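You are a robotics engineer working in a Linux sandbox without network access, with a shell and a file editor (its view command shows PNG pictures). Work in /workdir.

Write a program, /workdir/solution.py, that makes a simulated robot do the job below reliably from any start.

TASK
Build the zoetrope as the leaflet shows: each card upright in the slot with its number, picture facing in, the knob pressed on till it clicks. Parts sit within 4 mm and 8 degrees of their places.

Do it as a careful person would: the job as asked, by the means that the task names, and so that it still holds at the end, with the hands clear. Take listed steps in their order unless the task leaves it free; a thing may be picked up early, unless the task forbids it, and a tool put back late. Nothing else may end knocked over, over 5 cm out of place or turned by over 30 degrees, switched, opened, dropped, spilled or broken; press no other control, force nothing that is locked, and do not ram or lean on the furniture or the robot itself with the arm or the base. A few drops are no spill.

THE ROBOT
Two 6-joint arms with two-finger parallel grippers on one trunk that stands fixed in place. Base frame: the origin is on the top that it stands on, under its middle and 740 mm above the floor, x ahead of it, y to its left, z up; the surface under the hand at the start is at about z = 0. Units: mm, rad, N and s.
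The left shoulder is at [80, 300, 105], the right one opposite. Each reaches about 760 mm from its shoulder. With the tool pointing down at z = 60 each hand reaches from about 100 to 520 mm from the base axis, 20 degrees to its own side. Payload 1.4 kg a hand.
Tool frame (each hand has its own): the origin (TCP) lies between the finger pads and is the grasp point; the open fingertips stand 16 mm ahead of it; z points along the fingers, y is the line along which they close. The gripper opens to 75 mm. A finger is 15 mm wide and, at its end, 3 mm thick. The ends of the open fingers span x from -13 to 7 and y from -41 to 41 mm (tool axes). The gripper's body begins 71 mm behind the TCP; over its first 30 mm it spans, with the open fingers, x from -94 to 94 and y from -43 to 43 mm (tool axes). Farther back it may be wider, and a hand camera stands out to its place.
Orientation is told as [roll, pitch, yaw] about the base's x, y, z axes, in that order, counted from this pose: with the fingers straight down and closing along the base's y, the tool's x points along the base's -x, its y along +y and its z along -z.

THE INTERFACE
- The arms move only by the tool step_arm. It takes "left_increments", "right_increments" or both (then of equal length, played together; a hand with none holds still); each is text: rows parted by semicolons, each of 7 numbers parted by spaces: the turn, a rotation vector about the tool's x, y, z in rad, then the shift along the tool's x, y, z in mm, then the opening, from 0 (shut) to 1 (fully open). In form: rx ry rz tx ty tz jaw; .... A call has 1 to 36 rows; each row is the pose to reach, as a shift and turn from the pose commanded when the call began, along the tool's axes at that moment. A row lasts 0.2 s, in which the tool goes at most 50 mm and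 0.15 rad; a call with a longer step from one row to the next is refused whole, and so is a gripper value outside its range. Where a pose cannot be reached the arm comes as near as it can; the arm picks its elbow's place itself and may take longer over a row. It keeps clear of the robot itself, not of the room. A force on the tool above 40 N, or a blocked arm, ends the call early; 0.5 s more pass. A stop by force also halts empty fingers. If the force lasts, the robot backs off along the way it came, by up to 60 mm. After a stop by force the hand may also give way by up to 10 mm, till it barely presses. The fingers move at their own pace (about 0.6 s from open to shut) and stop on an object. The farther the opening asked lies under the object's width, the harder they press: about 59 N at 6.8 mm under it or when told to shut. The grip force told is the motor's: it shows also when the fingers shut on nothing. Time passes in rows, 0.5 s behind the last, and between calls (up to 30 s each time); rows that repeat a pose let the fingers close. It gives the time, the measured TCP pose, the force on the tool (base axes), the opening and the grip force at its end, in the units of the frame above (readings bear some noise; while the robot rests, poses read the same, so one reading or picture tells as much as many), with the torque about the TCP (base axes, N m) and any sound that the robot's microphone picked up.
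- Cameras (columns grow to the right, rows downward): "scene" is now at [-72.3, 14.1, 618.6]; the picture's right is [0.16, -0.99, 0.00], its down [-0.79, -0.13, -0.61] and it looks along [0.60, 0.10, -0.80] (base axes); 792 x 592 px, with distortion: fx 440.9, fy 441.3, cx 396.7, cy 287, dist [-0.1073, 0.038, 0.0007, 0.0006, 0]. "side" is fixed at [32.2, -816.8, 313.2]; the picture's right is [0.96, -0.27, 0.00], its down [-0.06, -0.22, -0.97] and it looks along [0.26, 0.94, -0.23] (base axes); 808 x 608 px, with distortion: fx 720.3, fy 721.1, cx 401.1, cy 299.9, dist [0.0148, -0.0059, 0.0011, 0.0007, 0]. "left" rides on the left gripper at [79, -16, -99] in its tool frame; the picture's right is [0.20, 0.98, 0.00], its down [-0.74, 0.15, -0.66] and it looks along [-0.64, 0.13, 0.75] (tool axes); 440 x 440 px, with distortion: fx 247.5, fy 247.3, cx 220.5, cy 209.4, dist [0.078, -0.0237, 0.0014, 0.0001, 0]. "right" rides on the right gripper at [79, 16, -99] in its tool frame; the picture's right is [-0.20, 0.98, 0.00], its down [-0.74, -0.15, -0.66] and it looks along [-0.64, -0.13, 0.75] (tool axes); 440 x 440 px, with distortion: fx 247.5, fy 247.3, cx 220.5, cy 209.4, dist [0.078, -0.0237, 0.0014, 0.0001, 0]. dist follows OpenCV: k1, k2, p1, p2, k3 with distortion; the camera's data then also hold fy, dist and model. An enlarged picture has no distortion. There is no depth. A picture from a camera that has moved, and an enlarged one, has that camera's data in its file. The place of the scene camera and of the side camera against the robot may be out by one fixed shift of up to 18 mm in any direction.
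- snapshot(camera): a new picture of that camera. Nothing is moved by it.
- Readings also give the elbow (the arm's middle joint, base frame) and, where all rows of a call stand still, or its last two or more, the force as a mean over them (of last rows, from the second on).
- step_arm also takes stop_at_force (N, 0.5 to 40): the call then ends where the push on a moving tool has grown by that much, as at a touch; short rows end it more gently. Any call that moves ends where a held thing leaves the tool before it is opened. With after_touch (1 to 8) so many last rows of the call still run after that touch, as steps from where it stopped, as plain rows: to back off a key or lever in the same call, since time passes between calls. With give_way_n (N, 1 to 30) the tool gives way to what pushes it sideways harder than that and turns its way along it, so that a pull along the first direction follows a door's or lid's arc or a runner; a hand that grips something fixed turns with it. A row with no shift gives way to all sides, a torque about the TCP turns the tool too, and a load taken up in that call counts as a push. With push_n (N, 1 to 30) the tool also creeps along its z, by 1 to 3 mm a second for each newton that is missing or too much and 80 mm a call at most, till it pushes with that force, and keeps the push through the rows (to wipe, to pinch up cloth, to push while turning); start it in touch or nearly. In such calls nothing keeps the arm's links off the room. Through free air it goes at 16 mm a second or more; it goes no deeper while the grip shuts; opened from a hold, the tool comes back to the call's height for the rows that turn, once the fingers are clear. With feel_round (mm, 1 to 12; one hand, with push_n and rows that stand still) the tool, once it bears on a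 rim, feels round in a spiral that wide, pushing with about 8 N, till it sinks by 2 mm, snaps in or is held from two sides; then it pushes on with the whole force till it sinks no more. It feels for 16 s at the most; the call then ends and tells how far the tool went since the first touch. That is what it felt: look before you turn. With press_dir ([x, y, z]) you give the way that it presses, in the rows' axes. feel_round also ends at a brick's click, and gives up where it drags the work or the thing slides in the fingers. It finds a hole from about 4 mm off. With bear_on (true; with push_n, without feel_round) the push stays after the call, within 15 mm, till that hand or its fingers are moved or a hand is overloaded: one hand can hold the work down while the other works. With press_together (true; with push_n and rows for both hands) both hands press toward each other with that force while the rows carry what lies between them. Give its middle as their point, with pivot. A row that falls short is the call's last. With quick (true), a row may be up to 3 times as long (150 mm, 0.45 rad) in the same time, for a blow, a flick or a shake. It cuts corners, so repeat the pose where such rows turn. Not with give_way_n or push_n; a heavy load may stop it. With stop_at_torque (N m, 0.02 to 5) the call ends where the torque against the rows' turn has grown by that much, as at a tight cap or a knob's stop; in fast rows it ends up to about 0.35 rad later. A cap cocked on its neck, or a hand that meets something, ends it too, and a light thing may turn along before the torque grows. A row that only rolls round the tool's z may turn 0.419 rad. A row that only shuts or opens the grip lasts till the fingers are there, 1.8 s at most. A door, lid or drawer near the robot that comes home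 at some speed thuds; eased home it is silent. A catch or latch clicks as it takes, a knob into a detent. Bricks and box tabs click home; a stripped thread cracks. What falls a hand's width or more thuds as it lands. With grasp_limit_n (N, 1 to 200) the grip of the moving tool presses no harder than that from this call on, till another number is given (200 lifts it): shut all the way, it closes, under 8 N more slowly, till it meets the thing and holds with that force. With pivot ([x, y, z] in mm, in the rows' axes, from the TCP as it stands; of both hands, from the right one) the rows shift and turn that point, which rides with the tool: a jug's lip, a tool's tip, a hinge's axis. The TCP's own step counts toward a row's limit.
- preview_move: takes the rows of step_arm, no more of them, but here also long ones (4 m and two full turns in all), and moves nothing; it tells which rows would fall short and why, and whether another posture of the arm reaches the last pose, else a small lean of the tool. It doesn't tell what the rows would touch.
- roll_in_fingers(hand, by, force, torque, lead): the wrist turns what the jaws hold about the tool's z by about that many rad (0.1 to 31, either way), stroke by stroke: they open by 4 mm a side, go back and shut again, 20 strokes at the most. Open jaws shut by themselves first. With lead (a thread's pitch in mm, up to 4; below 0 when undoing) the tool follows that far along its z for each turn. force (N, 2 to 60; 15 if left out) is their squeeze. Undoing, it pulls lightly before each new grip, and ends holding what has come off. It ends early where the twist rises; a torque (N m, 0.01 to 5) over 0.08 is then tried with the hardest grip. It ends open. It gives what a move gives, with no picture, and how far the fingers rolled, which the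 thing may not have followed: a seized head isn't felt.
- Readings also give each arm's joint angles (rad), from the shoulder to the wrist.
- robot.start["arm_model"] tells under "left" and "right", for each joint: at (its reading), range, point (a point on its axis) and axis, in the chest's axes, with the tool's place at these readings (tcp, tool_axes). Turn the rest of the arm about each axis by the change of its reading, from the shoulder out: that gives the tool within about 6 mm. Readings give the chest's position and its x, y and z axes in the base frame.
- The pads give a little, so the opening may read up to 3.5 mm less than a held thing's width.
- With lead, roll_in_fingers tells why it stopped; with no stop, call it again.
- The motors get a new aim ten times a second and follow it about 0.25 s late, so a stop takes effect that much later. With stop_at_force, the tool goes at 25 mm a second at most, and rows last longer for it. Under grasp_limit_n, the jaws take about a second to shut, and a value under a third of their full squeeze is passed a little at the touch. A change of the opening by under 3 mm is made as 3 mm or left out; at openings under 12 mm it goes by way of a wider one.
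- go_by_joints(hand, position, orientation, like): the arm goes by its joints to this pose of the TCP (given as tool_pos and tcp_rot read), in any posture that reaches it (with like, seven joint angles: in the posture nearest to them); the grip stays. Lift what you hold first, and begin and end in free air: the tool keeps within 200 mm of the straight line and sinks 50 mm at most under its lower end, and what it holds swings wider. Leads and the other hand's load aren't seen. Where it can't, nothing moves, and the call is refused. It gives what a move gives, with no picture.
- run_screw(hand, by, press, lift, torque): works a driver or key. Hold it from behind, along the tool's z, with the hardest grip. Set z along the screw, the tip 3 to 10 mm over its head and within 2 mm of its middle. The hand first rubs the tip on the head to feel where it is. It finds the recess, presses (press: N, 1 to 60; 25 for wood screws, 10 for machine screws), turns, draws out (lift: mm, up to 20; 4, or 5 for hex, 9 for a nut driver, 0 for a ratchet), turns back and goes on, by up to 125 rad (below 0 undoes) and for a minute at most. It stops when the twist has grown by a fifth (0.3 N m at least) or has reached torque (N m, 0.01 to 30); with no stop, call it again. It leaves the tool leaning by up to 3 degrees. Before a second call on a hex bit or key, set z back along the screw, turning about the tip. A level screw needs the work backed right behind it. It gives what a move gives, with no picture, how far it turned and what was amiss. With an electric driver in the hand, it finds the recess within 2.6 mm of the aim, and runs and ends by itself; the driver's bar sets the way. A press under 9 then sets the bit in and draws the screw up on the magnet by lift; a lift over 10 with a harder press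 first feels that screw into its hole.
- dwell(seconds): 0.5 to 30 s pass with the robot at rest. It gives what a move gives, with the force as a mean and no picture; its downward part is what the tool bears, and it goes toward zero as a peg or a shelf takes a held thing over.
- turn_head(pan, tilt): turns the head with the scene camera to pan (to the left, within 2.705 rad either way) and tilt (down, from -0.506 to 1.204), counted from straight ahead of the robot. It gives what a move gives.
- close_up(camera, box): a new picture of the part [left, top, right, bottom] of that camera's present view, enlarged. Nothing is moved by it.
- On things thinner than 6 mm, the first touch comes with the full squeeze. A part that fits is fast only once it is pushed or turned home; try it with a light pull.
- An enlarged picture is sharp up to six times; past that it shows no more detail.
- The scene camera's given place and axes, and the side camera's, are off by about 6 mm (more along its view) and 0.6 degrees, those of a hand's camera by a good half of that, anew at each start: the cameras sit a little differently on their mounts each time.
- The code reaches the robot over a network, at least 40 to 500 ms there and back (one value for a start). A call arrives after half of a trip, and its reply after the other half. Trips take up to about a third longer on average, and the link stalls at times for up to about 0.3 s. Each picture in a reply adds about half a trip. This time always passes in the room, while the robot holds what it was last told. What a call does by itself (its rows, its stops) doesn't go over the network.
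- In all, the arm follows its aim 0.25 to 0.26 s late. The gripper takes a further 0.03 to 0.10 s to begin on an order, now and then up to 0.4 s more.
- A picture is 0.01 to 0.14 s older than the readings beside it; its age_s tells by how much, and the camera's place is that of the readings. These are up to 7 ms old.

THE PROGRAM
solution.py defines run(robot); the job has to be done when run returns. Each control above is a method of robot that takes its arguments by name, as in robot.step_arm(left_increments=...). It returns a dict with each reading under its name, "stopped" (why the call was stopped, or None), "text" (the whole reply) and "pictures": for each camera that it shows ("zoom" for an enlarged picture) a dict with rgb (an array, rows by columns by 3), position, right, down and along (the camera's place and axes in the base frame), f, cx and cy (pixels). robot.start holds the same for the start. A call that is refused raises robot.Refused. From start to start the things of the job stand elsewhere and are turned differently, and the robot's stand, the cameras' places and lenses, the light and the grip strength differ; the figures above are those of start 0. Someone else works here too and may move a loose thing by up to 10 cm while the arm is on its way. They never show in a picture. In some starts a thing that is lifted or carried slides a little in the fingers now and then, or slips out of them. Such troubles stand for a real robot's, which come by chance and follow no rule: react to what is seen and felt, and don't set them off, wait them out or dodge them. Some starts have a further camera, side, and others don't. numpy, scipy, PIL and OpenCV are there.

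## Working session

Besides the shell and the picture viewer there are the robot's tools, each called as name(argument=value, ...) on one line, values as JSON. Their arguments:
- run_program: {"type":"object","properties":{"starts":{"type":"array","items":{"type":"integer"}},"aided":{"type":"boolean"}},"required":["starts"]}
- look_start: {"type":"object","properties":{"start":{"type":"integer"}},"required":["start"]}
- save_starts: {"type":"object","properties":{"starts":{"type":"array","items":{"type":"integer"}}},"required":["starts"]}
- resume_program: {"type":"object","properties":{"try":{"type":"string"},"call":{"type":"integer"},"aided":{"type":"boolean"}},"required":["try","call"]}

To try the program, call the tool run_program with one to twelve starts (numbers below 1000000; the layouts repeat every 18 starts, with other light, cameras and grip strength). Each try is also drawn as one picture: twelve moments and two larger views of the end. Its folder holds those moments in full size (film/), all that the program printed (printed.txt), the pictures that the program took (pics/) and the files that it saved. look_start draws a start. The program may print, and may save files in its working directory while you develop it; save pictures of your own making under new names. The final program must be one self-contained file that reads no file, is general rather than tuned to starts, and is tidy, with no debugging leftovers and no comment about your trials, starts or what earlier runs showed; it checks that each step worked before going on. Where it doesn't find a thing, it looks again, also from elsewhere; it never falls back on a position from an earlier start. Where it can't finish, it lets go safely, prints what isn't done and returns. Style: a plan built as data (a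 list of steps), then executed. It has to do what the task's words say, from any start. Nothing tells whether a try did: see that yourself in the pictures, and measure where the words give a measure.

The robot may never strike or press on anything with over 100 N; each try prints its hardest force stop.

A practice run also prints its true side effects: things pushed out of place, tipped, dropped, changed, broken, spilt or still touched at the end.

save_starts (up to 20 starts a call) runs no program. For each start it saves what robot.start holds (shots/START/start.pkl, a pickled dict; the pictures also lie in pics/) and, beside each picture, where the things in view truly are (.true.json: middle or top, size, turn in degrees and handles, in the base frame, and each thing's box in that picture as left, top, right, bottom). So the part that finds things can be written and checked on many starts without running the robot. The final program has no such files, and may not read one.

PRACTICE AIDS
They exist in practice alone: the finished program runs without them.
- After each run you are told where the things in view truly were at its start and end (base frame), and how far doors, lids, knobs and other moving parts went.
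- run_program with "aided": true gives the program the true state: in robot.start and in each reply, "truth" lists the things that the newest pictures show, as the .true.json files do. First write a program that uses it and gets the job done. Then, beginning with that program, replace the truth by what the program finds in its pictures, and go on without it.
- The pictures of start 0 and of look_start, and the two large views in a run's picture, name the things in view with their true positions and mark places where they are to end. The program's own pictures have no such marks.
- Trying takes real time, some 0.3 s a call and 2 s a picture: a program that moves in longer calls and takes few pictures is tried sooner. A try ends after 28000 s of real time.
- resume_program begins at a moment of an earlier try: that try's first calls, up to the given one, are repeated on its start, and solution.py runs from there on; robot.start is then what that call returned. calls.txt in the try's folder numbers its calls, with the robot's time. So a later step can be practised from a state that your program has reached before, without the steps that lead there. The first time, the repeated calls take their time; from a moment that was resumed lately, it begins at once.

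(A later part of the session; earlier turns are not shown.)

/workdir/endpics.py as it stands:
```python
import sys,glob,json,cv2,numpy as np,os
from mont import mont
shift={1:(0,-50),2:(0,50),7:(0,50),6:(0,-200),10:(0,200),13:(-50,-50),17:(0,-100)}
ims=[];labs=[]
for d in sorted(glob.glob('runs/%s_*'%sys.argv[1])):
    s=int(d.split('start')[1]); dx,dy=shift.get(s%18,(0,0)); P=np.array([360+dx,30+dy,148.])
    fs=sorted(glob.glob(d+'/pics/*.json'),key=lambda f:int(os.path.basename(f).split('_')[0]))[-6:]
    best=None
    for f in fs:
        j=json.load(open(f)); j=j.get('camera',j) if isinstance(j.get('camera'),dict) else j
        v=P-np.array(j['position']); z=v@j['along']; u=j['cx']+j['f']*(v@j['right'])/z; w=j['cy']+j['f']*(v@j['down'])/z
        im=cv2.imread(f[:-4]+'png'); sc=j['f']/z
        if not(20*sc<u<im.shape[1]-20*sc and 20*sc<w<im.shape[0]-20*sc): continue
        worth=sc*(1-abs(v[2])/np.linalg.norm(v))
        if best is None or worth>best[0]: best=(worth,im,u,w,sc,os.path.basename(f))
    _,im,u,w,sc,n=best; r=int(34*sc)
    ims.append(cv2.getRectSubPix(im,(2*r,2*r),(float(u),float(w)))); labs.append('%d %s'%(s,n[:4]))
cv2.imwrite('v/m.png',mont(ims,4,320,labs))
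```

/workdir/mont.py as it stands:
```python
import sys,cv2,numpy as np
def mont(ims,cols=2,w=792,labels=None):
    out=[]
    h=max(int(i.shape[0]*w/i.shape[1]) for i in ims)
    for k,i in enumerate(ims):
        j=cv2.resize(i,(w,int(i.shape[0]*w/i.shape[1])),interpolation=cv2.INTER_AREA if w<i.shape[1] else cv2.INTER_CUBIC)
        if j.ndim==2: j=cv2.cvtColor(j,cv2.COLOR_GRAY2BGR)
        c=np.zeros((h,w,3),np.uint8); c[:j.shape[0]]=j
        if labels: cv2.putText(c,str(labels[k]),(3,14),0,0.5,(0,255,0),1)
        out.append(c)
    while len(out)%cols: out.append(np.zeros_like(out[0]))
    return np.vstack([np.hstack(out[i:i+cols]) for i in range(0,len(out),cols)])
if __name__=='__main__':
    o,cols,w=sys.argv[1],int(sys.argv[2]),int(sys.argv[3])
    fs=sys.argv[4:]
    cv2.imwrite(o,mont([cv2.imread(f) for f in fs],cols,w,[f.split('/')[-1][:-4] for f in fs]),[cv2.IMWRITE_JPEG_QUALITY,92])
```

run_program(starts=[90000,90001,90002,90003,90004,90005,90006,90007,90010,90013,90017,90028])

```text
start 90000: the program ran to its end; ended at 882 s after 661 calls; force stops 0; side effects: none; picture: runs/046_start90000/film.png
truly, at the start (base frame, mm): bearing collar middle [144.0, 96.0, 6.0], turned -127.0 degrees; slotted disc middle [237.0, 359.0, 27.0], turned 148.0 degrees; spacer sleeve middle [509.0, 364.0, 26.0], turned 141.0 degrees; picture card middle [260.0, -105.0, 41.0], turned -90.0 degrees; picture card middle [260.0, -177.0, 41.0], turned -90.0 degrees; picture card middle [260.0, -249.0, 41.0], turned -90.0 degrees; picture card middle [260.0, -321.0, 41.0], turned -90.0 degrees; picture card middle [355.0, -105.0, 41.0], turned -90.0 degrees; picture card middle [355.0, -177.0, 41.0], turned -90.0 degrees; picture card middle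 [355.0, -249.0, 41.0], turned -90.0 degrees; picture card middle [355.0, -321.0, 41.0], turned -90.0 degrees; picture card middle [450.0, -105.0, 41.0], turned -90.0 degrees; picture card middle [450.0, -177.0, 41.0], turned -90.0 degrees; picture card middle [450.0, -249.0, 41.0], turned -90.0 degrees; picture card middle [450.0, -321.0, 41.0], turned -90.0 degrees; top ring middle [435.0, 220.0, 22.0], turned -90.0 degrees
truly, at the end (base frame, mm): bearing collar middle [361.0, 30.0, 42.0], turned -168.0 degrees; slotted disc middle [360.0, 30.0, 65.0], turned 125.0 degrees; spacer sleeve middle [360.0, 30.0, 98.0], turned 163.0 degrees; picture card middle [416.0, 70.0, 83.0], turned -55.0 degrees; picture card middle [293.0, 24.0, 83.0], turned 95.0 degrees; picture card middle [399.0, -23.0, 83.0], turned -145.0 degrees; picture card middle [322.0, 84.0, 83.0], turned 35.0 degrees; picture card middle [332.0, -32.0, 83.0], turned 155.0 degrees; picture card middle [354.0, 98.0, 83.0], turned 5.0 degrees; picture card middle [422.0, 2.0, 83.0], turned -115.0 degrees; picture card middle [305.0, -9.0, 83.0], turned 125.0 degrees; picture card middle [367.0, -37.0, 83.0], turned -175.0 degrees; picture card middle [299.0, 59.0, 83.0], turned 65.0 degrees; picture card middle [428.0, 37.0, 83.0], turned -85.0 degrees; picture card middle [389.0, 92.0, 83.0], turned -25.0 degrees; top ring middle [360.0, 30.0, 120.0], turned -115.0 degrees

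start 90001: the program ran to its end; ended at 689 s after 576 calls; force stops 0; side effects: none; picture: runs/046_start90001/film.png
truly, at the start (base frame, mm): bearing collar middle [242.0, 44.0, 16.0], turned 61.0 degrees; slotted disc middle [312.0, 370.0, 27.0], turned -18.0 degrees; spacer sleeve middle [464.0, 371.0, 26.0], turned 66.0 degrees; picture card middle [260.0, -155.0, 41.0], turned -90.0 degrees; picture card middle [260.0, -227.0, 41.0], turned -90.0 degrees; picture card middle [260.0, -299.0, 41.0], turned -90.0 degrees; picture card middle [260.0, -371.0, 41.0], turned -90.0 degrees; picture card middle [355.0, -155.0, 41.0], turned -90.0 degrees; picture card middle [355.0, -227.0, 41.0], turned -90.0 degrees; picture card middle [355.0, -299.0, 41.0], turned -90.0 degrees; picture card middle [355.0, -371.0, 41.0], turned -90.0 degrees; picture card middle [450.0, -155.0, 41.0], turned -90.0 degrees; picture card middle [450.0, -227.0, 41.0], turned -90.0 degrees; picture card middle [450.0, -299.0, 41.0], turned -90.0 degrees; picture card middle [450.0, -371.0, 41.0], turned -90.0 degrees; top ring middle [435.0, 170.0, 22.0], turned -90.0 degrees
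truly, at the end (base frame, mm): bearing collar middle [360.0, -19.0, 42.0], turned 48.0 degrees; slotted disc middle [360.0, -20.0, 65.0], turned 119.0 degrees; spacer sleeve middle [360.0, -20.0, 98.0], turned -136.0 degrees; picture card middle [420.0, 13.0, 83.0], turned -61.0 degrees; picture card middle [292.0, -18.0, 83.0], turned 89.0 degrees; picture card middle [393.0, -79.0, 83.0], turned -151.0 degrees; picture card middle [328.0, 40.0, 83.0], turned 28.0 degrees; picture card middle [325.0, -78.0, 83.0], turned 149.0 degrees; picture card middle [362.0, 48.0, 83.0], turned -1.0 degrees; picture card middle [418.0, -55.0, 83.0], turned -121.0 degrees; picture card middle [302.0, -51.0, 83.0], turned 119.0 degrees; picture card middle [358.0, -88.0, 83.0], turned 179.0 degrees; picture card middle [302.0, 16.0, 83.0], turned 59.0 degrees; picture card middle [428.0, -21.0, 83.0], turned -91.0 degrees; picture card middle [395.0, 39.0, 83.0], turned -31.0 degrees; top ring middle [360.0, -20.0, 120.0], turned -121.0 degrees

start 90002: the program ran to its end; ended at 935 s after 675 calls; force stops 0; side effects: none; picture: runs/046_start90002/film.png
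truly, at the start (base frame, mm): bearing collar middle [109.0, 139.0, 6.0], turned 141.0 degrees; slotted disc middle [289.0, 490.0, 26.0], turned 124.0 degrees; spacer sleeve middle [457.0, 456.0, 26.0], turned -105.0 degrees; picture card middle [260.0, -55.0, 41.0], turned -90.0 degrees; picture card middle [260.0, -127.0, 41.0], turned -90.0 degrees; picture card middle [260.0, -199.0, 41.0], turned -90.0 degrees; picture card middle [260.0, -271.0, 41.0], turned -90.0 degrees; picture card middle [355.0, -55.0, 41.0], turned -90.0 degrees; picture card middle [355.0, -127.0, 41.0], turned -90.0 degrees; picture card middle [355.0, -199.0, 41.0], turned -90.0 degrees; picture card middle [355.0, -271.0, 41.0], turned -90.0 degrees; picture card middle [450.0, -55.0, 41.0], turned -90.0 degrees; picture card middle [450.0, -127.0, 41.0], turned -90.0 degrees; picture card middle [450.0, -199.0, 41.0], turned -90.0 degrees; picture card middle [450.0, -271.0, 41.0], turned -90.0 degrees; top ring middle [435.0, 270.0, 22.0], turned -90.0 degrees
truly, at the end (base frame, mm): bearing collar middle [360.0, 80.0, 42.0], turned 95.0 degrees; slotted disc middle [360.0, 80.0, 65.0], turned -133.0 degrees; spacer sleeve middle [360.0, 80.0, 98.0], turned 5.0 degrees; picture card middle [310.0, 127.0, 83.0], turned 47.0 degrees; picture card middle [379.0, 15.0, 83.0], turned -163.0 degrees; picture card middle [406.0, 130.0, 83.0], turned -43.0 degrees; picture card middle [313.0, 30.0, 83.0], turned 137.0 degrees; picture card middle [426.0, 65.0, 83.0], turned -103.0 degrees; picture card middle [295.0, 60.0, 83.0], turned 107.0 degrees; picture card middle [375.0, 147.0, 83.0], turned -13.0 degrees; picture card middle [409.0, 34.0, 83.0], turned -133.0 degrees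; picture card middle [425.0, 100.0, 83.0], turned -73.0 degrees; picture card middle [344.0, 14.0, 83.0], turned 166.0 degrees; picture card middle [340.0, 145.0, 83.0], turned 17.0 degrees; picture card middle [293.0, 96.0, 83.0], turned 77.0 degrees; top ring middle [360.0, 80.0, 120.0], turned -133.0 degrees
stand card 4 in its slot: the right arm stopped: stopped in row 6 (right hand): the held thing left the tool; the commanded pose is now the measured one

start 90003: the program ran to its end; ended at 858 s after 651 calls; force stops 0; side effects: none; picture: runs/046_start90003/film.png
truly, at the start (base frame, mm): bearing collar middle [238.0, 218.0, 16.0], turned 71.0 degrees; slotted disc middle [223.0, 360.0, 27.0], turned 25.0 degrees; spacer sleeve middle [413.0, 368.0, 26.0], turned -174.0 degrees; picture card middle [260.0, -105.0, 41.0], turned -90.0 degrees; picture card middle [260.0, -177.0, 41.0], turned -90.0 degrees; picture card middle [260.0, -249.0, 41.0], turned -90.0 degrees; picture card middle [260.0, -321.0, 41.0], turned -90.0 degrees; picture card middle [355.0, -105.0, 41.0], turned -90.0 degrees; picture card middle [355.0, -177.0, 41.0], turned -90.0 degrees; picture card middle [355.0, -249.0, 41.0], turned -90.0 degrees; picture card middle [355.0, -321.0, 41.0], turned -90.0 degrees; picture card middle [450.0, -105.0, 41.0], turned -90.0 degrees; picture card middle [450.0, -177.0, 41.0], turned -90.0 degrees; picture card middle [450.0, -249.0, 41.0], turned -90.0 degrees; picture card middle [450.0, -321.0, 41.0], turned -90.0 degrees; top ring middle [435.0, 220.0, 22.0], turned -90.0 degrees
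truly, at the end (base frame, mm): bearing collar middle [361.0, 30.0, 42.0], turned 9.0 degrees; slotted disc middle [360.0, 30.0, 65.0], turned -164.0 degrees; spacer sleeve middle [360.0, 30.0, 98.0], turned 48.0 degrees; picture card middle [342.0, 96.0, 83.0], turned 16.0 degrees; picture card middle [344.0, -34.0, 83.0], turned 166.0 degrees; picture card middle [425.0, 49.0, 83.0], turned -75.0 degrees; picture card middle [294.0, 12.0, 83.0], turned 106.0 degrees; picture card middle [409.0, -17.0, 83.0], turned -134.0 degrees; picture card middle [294.0, 47.0, 83.0], turned 76.0 degrees; picture card middle [408.0, 79.0, 83.0], turned -44.0 degrees; picture card middle [379.0, -35.0, 83.0], turned -164.0 degrees; picture card middle [424.0, 14.0, 83.0], turned -104.0 degrees; picture card middle [313.0, -18.0, 83.0], turned 136.0 degrees; picture card middle [377.0, 96.0, 83.0], turned -14.0 degrees; picture card middle [311.0, 78.0, 83.0], turned 46.0 degrees; top ring middle [360.0, 30.0, 120.0], turned -165.0 degrees
stand card 4 in its slot: the right arm stopped: stopped in row 6 (right hand): the held thing left the tool; the commanded pose is now the measured one

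start 90004: the program ran to its end; ended at 766 s after 627 calls; force stops 0; side effects: none; picture: runs/046_start90004/film.png
truly, at the start (base frame, mm): bearing collar middle [189.0, 160.0, 11.0], turned 60.0 degrees; slotted disc middle [232.0, 353.0, 27.0], turned 60.0 degrees; spacer sleeve middle [507.0, 365.0, 26.0], turned 132.0 degrees; picture card middle [260.0, -105.0, 41.0], turned -90.0 degrees; picture card middle [260.0, -177.0, 41.0], turned -90.0 degrees; picture card middle [260.0, -249.0, 41.0], turned -90.0 degrees; picture card middle [260.0, -321.0, 41.0], turned -90.0 degrees; picture card middle [355.0, -105.0, 41.0], turned -90.0 degrees; picture card middle [355.0, -177.0, 41.0], turned -90.0 degrees; picture card middle [355.0, -249.0, 41.0], turned -90.0 degrees; picture card middle [355.0, -321.0, 41.0], turned -90.0 degrees; picture card middle [450.0, -105.0, 41.0], turned -90.0 degrees; picture card middle [450.0, -177.0, 41.0], turned -90.0 degrees; picture card middle [450.0, -249.0, 41.0], turned -90.0 degrees; picture card middle [450.0, -321.0, 41.0], turned -90.0 degrees; top ring middle [435.0, 220.0, 22.0], turned -90.0 degrees
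truly, at the end (base frame, mm): bearing collar middle [360.0, 31.0, 42.0], turned 155.0 degrees; slotted disc middle [360.0, 30.0, 65.0], turned 120.0 degrees; spacer sleeve middle [360.0, 30.0, 98.0], turned -126.0 degrees; picture card middle [420.0, 64.0, 83.0], turned -60.0 degrees; picture card middle [292.0, 31.0, 83.0], turned 90.0 degrees; picture card middle [394.0, -29.0, 83.0], turned -150.0 degrees; picture card middle [327.0, 89.0, 83.0], turned 30.0 degrees; picture card middle [326.0, -28.0, 83.0], turned 150.0 degrees; picture card middle [361.0, 98.0, 83.0], turned 0.0 degrees; picture card middle [419.0, -4.0, 83.0], turned -121.0 degrees; picture card middle [302.0, -3.0, 83.0], turned 120.0 degrees; picture card middle [360.0, -38.0, 83.0], turned 180.0 degrees; picture card middle [302.0, 65.0, 83.0], turned 60.0 degrees; picture card middle [429.0, 30.0, 83.0], turned -90.0 degrees; picture card middle [395.0, 89.0, 83.0], turned -30.0 degrees; top ring middle [360.0, 30.0, 120.0], turned -120.0 degrees

start 90005: the program ran to its end; ended at 912 s after 600 calls; force stops 0; side effects: none; picture: runs/046_start90005/film.png
truly, at the start (base frame, mm): bearing collar middle [204.0, 230.0, 16.0], turned 178.0 degrees; slotted disc middle [242.0, 418.0, 27.0], turned 13.0 degrees; spacer sleeve middle [498.0, 348.0, 26.0], turned 100.0 degrees; picture card middle [260.0, -105.0, 41.0], turned -90.0 degrees; picture card middle [260.0, -177.0, 41.0], turned -90.0 degrees; picture card middle [260.0, -249.0, 41.0], turned -90.0 degrees; picture card middle [260.0, -321.0, 41.0], turned -90.0 degrees; picture card middle [355.0, -105.0, 41.0], turned -90.0 degrees; picture card middle [355.0, -177.0, 41.0], turned -90.0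 degrees; picture card middle [355.0, -249.0, 41.0], turned -90.0 degrees; picture card middle [355.0, -321.0, 41.0], turned -90.0 degrees; picture card middle [450.0, -105.0, 41.0], turned -90.0 degrees; picture card middle [450.0, -177.0, 41.0], turned -90.0 degrees; picture card middle [450.0, -249.0, 41.0], turned -90.0 degrees; picture card middle [450.0, -321.0, 41.0], turned -90.0 degrees; top ring middle [435.0, 220.0, 22.0], turned -90.0 degrees
truly, at the end (base frame, mm): bearing collar middle [360.0, 31.0, 42.0], turned 134.0 degrees; slotted disc middle [360.0, 30.0, 65.0], turned 119.0 degrees; spacer sleeve middle [360.0, 30.0, 98.0], turned -97.0 degrees; picture card middle [419.0, 64.0, 83.0], turned -61.0 degrees; picture card middle [292.0, 31.0, 83.0], turned 89.0 degrees; picture card middle [393.0, -29.0, 83.0], turned -150.0 degrees; picture card middle [327.0, 90.0, 83.0], turned 30.0 degrees; picture card middle [325.0, -28.0, 83.0], turned 150.0 degrees; picture card middle [361.0, 98.0, 83.0], turned -1.0 degrees; picture card middle [419.0, -4.0, 83.0], turned -121.0 degrees; picture card middle [303.0, -2.0, 83.0], turned 119.0 degrees; picture card middle [359.0, -38.0, 83.0], turned 180.0 degrees; picture card middle [301.0, 65.0, 83.0], turned 60.0 degrees; picture card middle [428.0, 30.0, 83.0], turned -91.0 degrees; picture card middle [395.0, 89.0, 83.0], turned -30.0 degrees; top ring middle [360.0, 30.0, 120.0], turned -121.0 degrees

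start 90006: the program ran to its end; ended at 908 s after 632 calls; force stops 0; side effects: none; picture: runs/046_start90006/film.png
truly, at the start (base frame, mm): bearing collar middle [110.0, -97.0, 6.0], turned -166.0 degrees; slotted disc middle [217.0, 152.0, 27.0], turned 130.0 degrees; spacer sleeve middle [432.0, 189.0, 26.0], turned 111.0 degrees; picture card middle [260.0, -305.0, 41.0], turned -90.0 degrees; picture card middle [260.0, -377.0, 41.0], turned -90.0 degrees; picture card middle [260.0, -449.0, 41.0], turned -90.0 degrees; picture card middle [260.0, -521.0, 41.0], turned -90.0 degrees; picture card middle [355.0, -305.0, 41.0], turned -90.0 degrees; picture card middle [355.0, -377.0, 41.0], turned -90.0 degrees; picture card middle [355.0, -449.0, 41.0], turned -90.0 degrees; picture card middle [355.0, -521.0, 41.0], turned -90.0 degrees; picture card middle [450.0, -305.0, 41.0], turned -90.0 degrees; picture card middle [450.0, -377.0, 41.0], turned -90.0 degrees; picture card middle [450.0, -449.0, 41.0], turned -90.0 degrees; picture card middle [450.0, -521.0, 41.0], turned -90.0 degrees; top ring middle [435.0, 20.0, 22.0], turned -90.0 degrees
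truly, at the end (base frame, mm): bearing collar middle [360.0, -170.0, 42.0], turned 88.0 degrees; slotted disc middle [361.0, -170.0, 65.0], turned 106.0 degrees; spacer sleeve middle [361.0, -170.0, 98.0], turned 109.0 degrees; picture card middle [426.0, -151.0, 83.0], turned -74.0 degrees; picture card middle [296.0, -154.0, 83.0], turned 76.0 degrees; picture card middle [379.0, -235.0, 83.0], turned -164.0 degrees; picture card middle [341.0, -105.0, 83.0], turned 16.0 degrees; picture card middle [313.0, -219.0, 83.0], turned 136.0 degrees; picture card middle [377.0, -104.0, 83.0], turned -14.0 degrees; picture card middle [410.0, -217.0, 83.0], turned -134.0 degrees; picture card middle [295.0, -189.0, 83.0], turned 106.0 degrees; picture card middle [344.0, -236.0, 83.0], turned 166.0 degrees; picture card middle [312.0, -123.0, 83.0], turned 46.0 degrees; picture card middle [427.0, -186.0, 83.0], turned -104.0 degrees; picture card middle [407.0, -121.0, 83.0], turned -44.0 degrees; top ring middle [360.0, -170.0, 120.0], turned -134.0 degrees

start 90007: the program ran to its end; ended at 1245 s after 772 calls; force stops 0; side effects: none; picture: runs/046_start90007/film.png
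truly, at the start (base frame, mm): bearing collar middle [225.0, 287.0, 16.0], turned 0.0 degrees; slotted disc middle [266.0, 476.0, 27.0], turned 38.0 degrees; spacer sleeve middle [439.0, 379.0, 26.0], turned 90.0 degrees; picture card middle [260.0, -55.0, 41.0], turned -90.0 degrees; picture card middle [260.0, -127.0, 41.0], turned -90.0 degrees; picture card middle [260.0, -199.0, 41.0], turned -90.0 degrees; picture card middle [260.0, -271.0, 41.0], turned -90.0 degrees; picture card middle [355.0, -55.0, 41.0], turned -90.0 degrees; picture card middle [355.0, -127.0, 41.0], turned -90.0 degrees; picture card middle [355.0, -199.0, 41.0], turned -90.0 degrees; picture card middle [355.0, -271.0, 41.0], turned -90.0 degrees; picture card middle [450.0, -55.0, 41.0], turned -90.0 degrees; picture card middle [450.0, -127.0, 41.0], turned -90.0 degrees; picture card middle [450.0, -199.0, 41.0], turned -90.0 degrees; picture card middle [450.0, -271.0, 41.0], turned -90.0 degrees; top ring middle [435.0, 270.0, 22.0], turned -90.0 degrees
truly, at the end (base frame, mm): bearing collar middle [360.0, 80.0, 42.0], turned -50.0 degrees; slotted disc middle [360.0, 80.0, 65.0], turned 139.0 degrees; spacer sleeve middle [360.0, 80.0, 98.0], turned -126.0 degrees; picture card middle [404.0, 132.0, 83.0], turned -41.0 degrees; picture card middle [295.0, 58.0, 83.0], turned 109.0 degrees; picture card middle [411.0, 36.0, 83.0], turned -131.0 degrees; picture card middle [308.0, 125.0, 83.0], turned 49.0 degrees; picture card middle [347.0, 13.0, 83.0], turned 169.0 degrees; picture card middle [337.0, 144.0, 83.0], turned 19.0 degrees; picture card middle [426.0, 68.0, 83.0], turned -101.0 degrees; picture card middle [315.0, 29.0, 83.0], turned 139.0 degrees;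 picture card middle [382.0, 16.0, 83.0], turned -160.0 degrees; picture card middle [293.0, 93.0, 83.0], turned 79.0 degrees; picture card middle [423.0, 103.0, 83.0], turned -71.0 degrees; picture card middle [372.0, 145.0, 83.0], turned -11.0 degrees; top ring middle [360.0, 80.0, 120.0], turned -101.0 degrees
put the collar on the spindle: the right arm stopped: stopped in row 7 (right hand): the held thing left the tool; the commanded pose is now the measured one
stand card 8 in its slot: the right arm stopped: stopped in row 6 (right hand): the held thing left the tool; the commanded pose is now the measured one
stand card 9 in its slot: the fingers don't get round the card 9 that way
put the ring over the cards: the ring is not where it was
press the knob on till it clicks: the fingers don't get round the knob that way

start 90010: the program ran to its end; ended at 1222 s after 752 calls; force stops 0; side effects: none; picture: runs/046_start90010/film.png
truly, at the start (base frame, mm): bearing collar middle [139.0, 412.0, 6.0], turned 115.0 degrees; slotted disc middle [216.0, 593.0, 27.0], turned -53.0 degrees; spacer sleeve middle [493.0, 554.0, 26.0], turned -36.0 degrees; picture card middle [260.0, 95.0, 41.0], turned -90.0 degrees; picture card middle [260.0, 23.0, 41.0], turned -90.0 degrees; picture card middle [260.0, -49.0, 41.0], turned -90.0 degrees; picture card middle [260.0, -121.0, 41.0], turned -90.0 degrees; picture card middle [355.0, 95.0, 41.0], turned -90.0 degrees; picture card middle [355.0, 23.0, 41.0], turned -90.0 degrees; picture card middle [355.0, -49.0, 41.0], turned -90.0 degrees; picture card middle [355.0, -121.0, 41.0], turned -90.0 degrees; picture card middle [450.0, 95.0, 41.0], turned -90.0 degrees; picture card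 middle [450.0, 23.0, 41.0], turned -90.0 degrees; picture card middle [450.0, -49.0, 41.0], turned -90.0 degrees; picture card middle [450.0, -121.0, 41.0], turned -90.0 degrees; top ring middle [435.0, 420.0, 22.0], turned -90.0 degrees
truly, at the end (base frame, mm): bearing collar middle [360.0, 230.0, 42.0], turned -6.0 degrees; slotted disc middle [360.0, 230.0, 65.0], turned -179.0 degrees; spacer sleeve middle [360.0, 230.0, 98.0], turned -123.0 degrees; picture card middle [358.0, 296.0, 83.0], turned 1.0 degrees; picture card middle [327.0, 171.0, 83.0], turned 151.0 degrees; picture card middle [428.0, 232.0, 83.0], turned -89.0 degrees; picture card middle [292.0, 229.0, 83.0], turned 91.0 degrees; picture card middle [395.0, 172.0, 83.0], turned -149.0 degrees; picture card middle [300.0, 263.0, 83.0], turned 61.0 degrees; picture card middle [418.0, 266.0, 83.0], turned -59.0 degrees; picture card middle [361.0, 162.0, 83.0], turned -179.0 degrees; picture card middle [419.0, 197.0, 83.0], turned -119.0 degrees; picture card middle [301.0, 195.0, 83.0], turned 121.0 degrees; picture card middle [392.0, 290.0, 83.0], turned -29.0 degrees; picture card middle [326.0, 287.0, 83.0], turned 31.0 degrees; top ring middle [360.0, 230.0, 120.0], turned -179.0 degrees
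put the ring over the cards: the ring is not where it was

start 90013: the program ran to its end; ended at 791 s after 626 calls; force stops 0; side effects: none; picture: runs/046_start90013/film.png
truly, at the start (base frame, mm): bearing collar middle [35.0, 153.0, 6.0], turned -59.0 degrees; slotted disc middle [231.0, 365.0, 27.0], turned 63.0 degrees; spacer sleeve middle [403.0, 302.0, 26.0], turned 20.0 degrees; picture card middle [210.0, -155.0, 41.0], turned -90.0 degrees; picture card middle [210.0, -227.0, 41.0], turned -90.0 degrees; picture card middle [210.0, -299.0, 41.0], turned -90.0 degrees; picture card middle [210.0, -371.0, 41.0], turned -90.0 degrees; picture card middle [305.0, -155.0, 41.0], turned -90.0 degrees; picture card middle [305.0, -227.0, 41.0], turned -90.0 degrees; picture card middle [305.0, -299.0, 41.0], turned -90.0 degrees; picture card middle [305.0, -371.0, 41.0], turned -90.0 degrees; picture card middle [400.0, -155.0, 41.0], turned -90.0 degrees; picture card middle [400.0, -227.0, 41.0], turned -90.0 degrees; picture card middle [400.0, -299.0, 41.0], turned -90.0 degrees; picture card middle [400.0, -371.0, 41.0], turned -90.0 degrees; top ring middle [385.0, 170.0, 22.0], turned -90.0 degrees
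truly, at the end (base frame, mm): bearing collar middle [310.0, -20.0, 42.0], turned 163.0 degrees; slotted disc middle [310.0, -20.0, 65.0], turned 119.0 degrees; spacer sleeve middle [310.0, -20.0, 98.0], turned 135.0 degrees; picture card middle [370.0, 13.0, 83.0], turned -61.0 degrees; picture card middle [242.0, -18.0, 83.0], turned 89.0 degrees; picture card middle [343.0, -79.0, 83.0], turned -151.0 degrees; picture card middle [277.0, 40.0, 83.0], turned 29.0 degrees; picture card middle [274.0, -78.0, 83.0], turned 149.0 degrees; picture card middle [312.0, 48.0, 83.0], turned -1.0 degrees; picture card middle [368.0, -55.0, 83.0], turned -121.0 degrees; picture card middle [250.0, -52.0, 83.0], turned 119.0 degrees; picture card middle [309.0, -88.0, 83.0], turned 179.0 degrees; picture card middle [252.0, 16.0, 83.0], turned 59.0 degrees; picture card middle [378.0, -22.0, 83.0], turned -91.0 degrees; picture card middle [346.0, 38.0, 83.0], turned -31.0 degrees; top ring middle [310.0, -20.0, 120.0], turned -121.0 degrees
put the collar on the spindle: the right arm stopped: out of reach

start 90017: the program ran to its end; ended at 1124 s after 670 calls; force stops 0; side effects: none; picture: runs/046_start90017/film.png
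truly, at the start (base frame, mm): bearing collar middle [203.0, 70.0, 16.0], turned 95.0 degrees; slotted disc middle [348.0, 341.0, 26.0], turned -15.0 degrees; spacer sleeve middle [503.0, 236.0, 26.0], turned -41.0 degrees; picture card middle [260.0, -205.0, 41.0], turned -90.0 degrees; picture card middle [260.0, -277.0, 41.0], turned -90.0 degrees; picture card middle [260.0, -349.0, 41.0], turned -90.0 degrees; picture card middle [260.0, -421.0, 41.0], turned -90.0 degrees; picture card middle [355.0, -205.0, 41.0], turned -90.0 degrees; picture card middle [355.0, -277.0, 41.0], turned -90.0 degrees; picture card middle [355.0, -349.0, 41.0], turned -90.0 degrees; picture card middle [355.0, -421.0, 41.0], turned -90.0 degrees; picture card middle [450.0, -205.0, 41.0], turned -90.0 degrees; picture card middle [450.0, -277.0, 41.0], turned -90.0 degrees; picture card middle [450.0, -349.0, 41.0], turned -90.0 degrees; picture card middle [450.0, -421.0, 41.0], turned -90.0 degrees; top ring middle [363.0, 111.0, 22.0], turned 85.0 degrees
truly, at the end (base frame, mm): bearing collar middle [360.0, -70.0, 42.0], turned 50.0 degrees; slotted disc middle [360.0, -70.0, 65.0], turned 117.0 degrees; spacer sleeve middle [360.0, -70.0, 98.0], turned 137.0 degrees; picture card middle [421.0, -39.0, 83.0], turned -63.0 degrees; picture card middle [292.0, -66.0, 83.0], turned 87.0 degrees; picture card middle [391.0, -130.0, 83.0], turned -153.0 degrees; picture card middle [329.0, -9.0, 83.0], turned 27.0 degrees; picture card middle [323.0, -126.0, 83.0], turned 147.0 degrees; picture card middle [364.0, -2.0, 83.0], turned -3.0 degrees; picture card middle [417.0, -107.0, 83.0], turned -123.0 degrees; picture card middle [299.0, -100.0, 83.0], turned 117.0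 degrees; picture card middle [356.0, -138.0, 83.0], turned 177.0 degrees; picture card middle [303.0, -32.0, 83.0], turned 57.0 degrees; picture card middle [428.0, -73.0, 83.0], turned -93.0 degrees; picture card middle [397.0, -13.0, 83.0], turned -34.0 degrees; top ring middle [360.0, -70.0, 120.0], turned 116.0 degrees

start 90028: the program ran to its end; ended at 1058 s after 736 calls; force stops 0; side effects: none; picture: runs/046_start90028/film.png
truly, at the start (base frame, mm): bearing collar middle [139.0, 412.0, 6.0], turned 115.0 degrees; slotted disc middle [216.0, 593.0, 27.0], turned -53.0 degrees; spacer sleeve middle [493.0, 554.0, 26.0], turned -36.0 degrees; picture card middle [260.0, 95.0, 41.0], turned -90.0 degrees; picture card middle [260.0, 23.0, 41.0], turned -90.0 degrees; picture card middle [260.0, -49.0, 41.0], turned -90.0 degrees; picture card middle [260.0, -121.0, 41.0], turned -90.0 degrees; picture card middle [355.0, 95.0, 41.0], turned -90.0 degrees; picture card middle [355.0, 23.0, 41.0], turned -90.0 degrees; picture card middle [355.0, -49.0, 41.0], turned -90.0 degrees; picture card middle [355.0, -121.0, 41.0], turned -90.0 degrees; picture card middle [450.0, 95.0, 41.0], turned -90.0 degrees; picture card middle [450.0, 23.0, 41.0], turned -90.0 degrees; picture card middle [450.0, -49.0, 41.0], turned -90.0 degrees; picture card middle [450.0, -121.0, 41.0], turned -90.0 degrees; top ring middle [435.0, 420.0, 22.0], turned -90.0 degrees
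truly, at the end (base frame, mm): bearing collar middle [360.0, 230.0, 42.0], turned -95.0 degrees; slotted disc middle [360.0, 230.0, 65.0], turned 175.0 degrees; spacer sleeve middle [360.0, 230.0, 98.0], turned -128.0 degrees; picture card middle [365.0, 297.0, 83.0], turned -5.0 degrees; picture card middle [321.0, 174.0, 83.0], turned 145.0 degrees; picture card middle [428.0, 224.0, 83.0], turned -95.0 degrees; picture card middle [292.0, 236.0, 83.0], turned 85.0 degrees; picture card middle [389.0, 168.0, 83.0], turned -154.0 degrees; picture card middle [304.0, 268.0, 83.0], turned 55.0 degrees; picture card middle [421.0, 259.0, 83.0], turned -65.0 degrees; picture card middle [354.0, 162.0, 83.0], turned 175.0 degrees; picture card middle [416.0, 191.0, 83.0], turned -124.0 degrees; picture card middle [298.0, 200.0, 83.0], turned 115.0 degrees; picture card middle [398.0, 286.0, 83.0], turned -35.0 degrees; picture card middle [330.0, 291.0, 83.0], turned 25.0 degrees; top ring middle [360.0, 230.0, 120.0], turned -65.0 degrees
```

```bash
cd /workdir && python3 endpics.py 046; grep -H "Not done\|click" runs/046_*/printed.txt; grep -n "click" solution.py; grep -n "def press" -A32 solution.py | sed -n 1,200p | tail -60
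```

```text
runs/046_start90007/printed.txt:press the knob on till it clicks: the fingers don't get round the knob that way
2406:    def clicked(self):
2407:        return "snap" in self.heard or "click" in self.heard
2410:        """Presses a part ever harder, till it clicks or the hand slides on it, and eases off."""
2416:                if not self.clicked() and force < 33 and sunk < 3 + force / 5:
2432:        """Presses a part on as it is held, and if it slides in the fingers before it clicks, from above."""
2439:            self.let_go(side, "stand", raised(self.seat_of(name), 3 * (not self.clicked())), ON_SEAT)
2440:        if not self.clicked():
2443:        if not self.clicked():
2444:            raise Trouble(f"the {name} didn't click")
2685:    Step("press the knob on till it clicks", Builder.press_on, ("knob",)),
1774-
1775-def free_length(name, tool):
1776-    """How far over a held part's foot the spindle may reach without meeting the hand."""
1777-    heights = np.arange(0, 150, 2.0)
1778-    X = apply(inv(tool), np.outer(heights, EZ))
1779-    return heights[np.min([solid.distance(X) for solid in hand_shape(PARTS[name].width).solids], 0) < 6].min(initial=150)
1780-
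1781-
1782-class Planner(Finder):
1783-    """Chooses hands, grasps and places to put things."""
1784-
1785-    def __init__(self, robot):
1786-        super().__init__(robot)
1787-        self.failed_grasps = []
1788-
1789-    def slot(self, name):
1790-        return self.at("disc") @ SLOTS[name]
--
2422:    def press_top(self, name):
2423-        pose, top = self.at(name), EZ * PARTS[name].height
2424-        grasp = self.choose_touch(name, (grasp for side in self.empty_hands() for grasp in presses_on(name, side, pose, [top])))
2425-        self.failed_grasps.append((grasp.side, pose @ grasp.tool))
2426-        self.stand_by(grasp.side, [pose @ grasp.tool])
2427-        self.reach_for(grasp)
2428-        self.bear_down(grasp.side, name)
2429-        self.rise(grasp.side, 30, pace=14, free=False)
2430-
2431:    def press_on(self, name):
2432-        """Presses a part on as it is held, and if it slides in the fingers before it clicks, from above."""
2433-        loose = self.belief.parent[name] != "stand" or name in self.last_seen
2434-        if loose and not self.fell_into_place(name, "stand", raised(self.seat_of(name), 3), ON_SEAT):
2435-            self.heard = ""
2436-            side = self.lower_onto_spindle(name)
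2437-            self.grip(side, 0, grasp_limit_n=FULL_GRIP)
2438-            self.bear_down(side, name)
2439-            self.let_go(side, "stand", raised(self.seat_of(name), 3 * (not self.clicked())), ON_SEAT)
2440-        if not self.clicked():
2441-            self.press_top(name)
2442-        self.check_seat(name)
2443-        if not self.clicked():
2444-            raise Trouble(f"the {name} didn't click")
2445-
2446-    # The cards
2447-
2448-    def cards_in_disc(self):
2449-        off = {name: inv(SLOTS[name]) @ self.belief.place[name] for name in CARDS if self.belief.parent[name] == "disc"}
2450-        return [name for name, T in off.items() if name not in self.last_seen and T.diagonal().min() > 0.75 and norm(T[:3, 3]) < 15]
2451-
2452-    def turn_disc(self, angle):
2453-        """Turns the disc by its hub."""
2454-        for _ in range(6):
2455-            if abs(angle) < 0.14:
2456-                return
2457-            stroke, rate = angle / math.ceil(abs(angle) / 2.2), self.rater([arm.held for arm in self.arms.values()])
2458-            grasps = [Grasp("disc", side, turn @ grip_frame(30, lean)) for side, lean, turn in product(self.empty_hands(), LEANS[3:12], ROUND)]
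2459-            for stroke in (stroke, stroke / 2, stroke / 4):
2460-                grasp = cheapest(replace(g, cost=sum(rate(g, self.at("disc") @ spun(a), 95) for a in (0, stroke))) for g in grasps)
2461-                if grasp and grasp.cost < 14:
2462-                    break
2463-            if not grasp:
```

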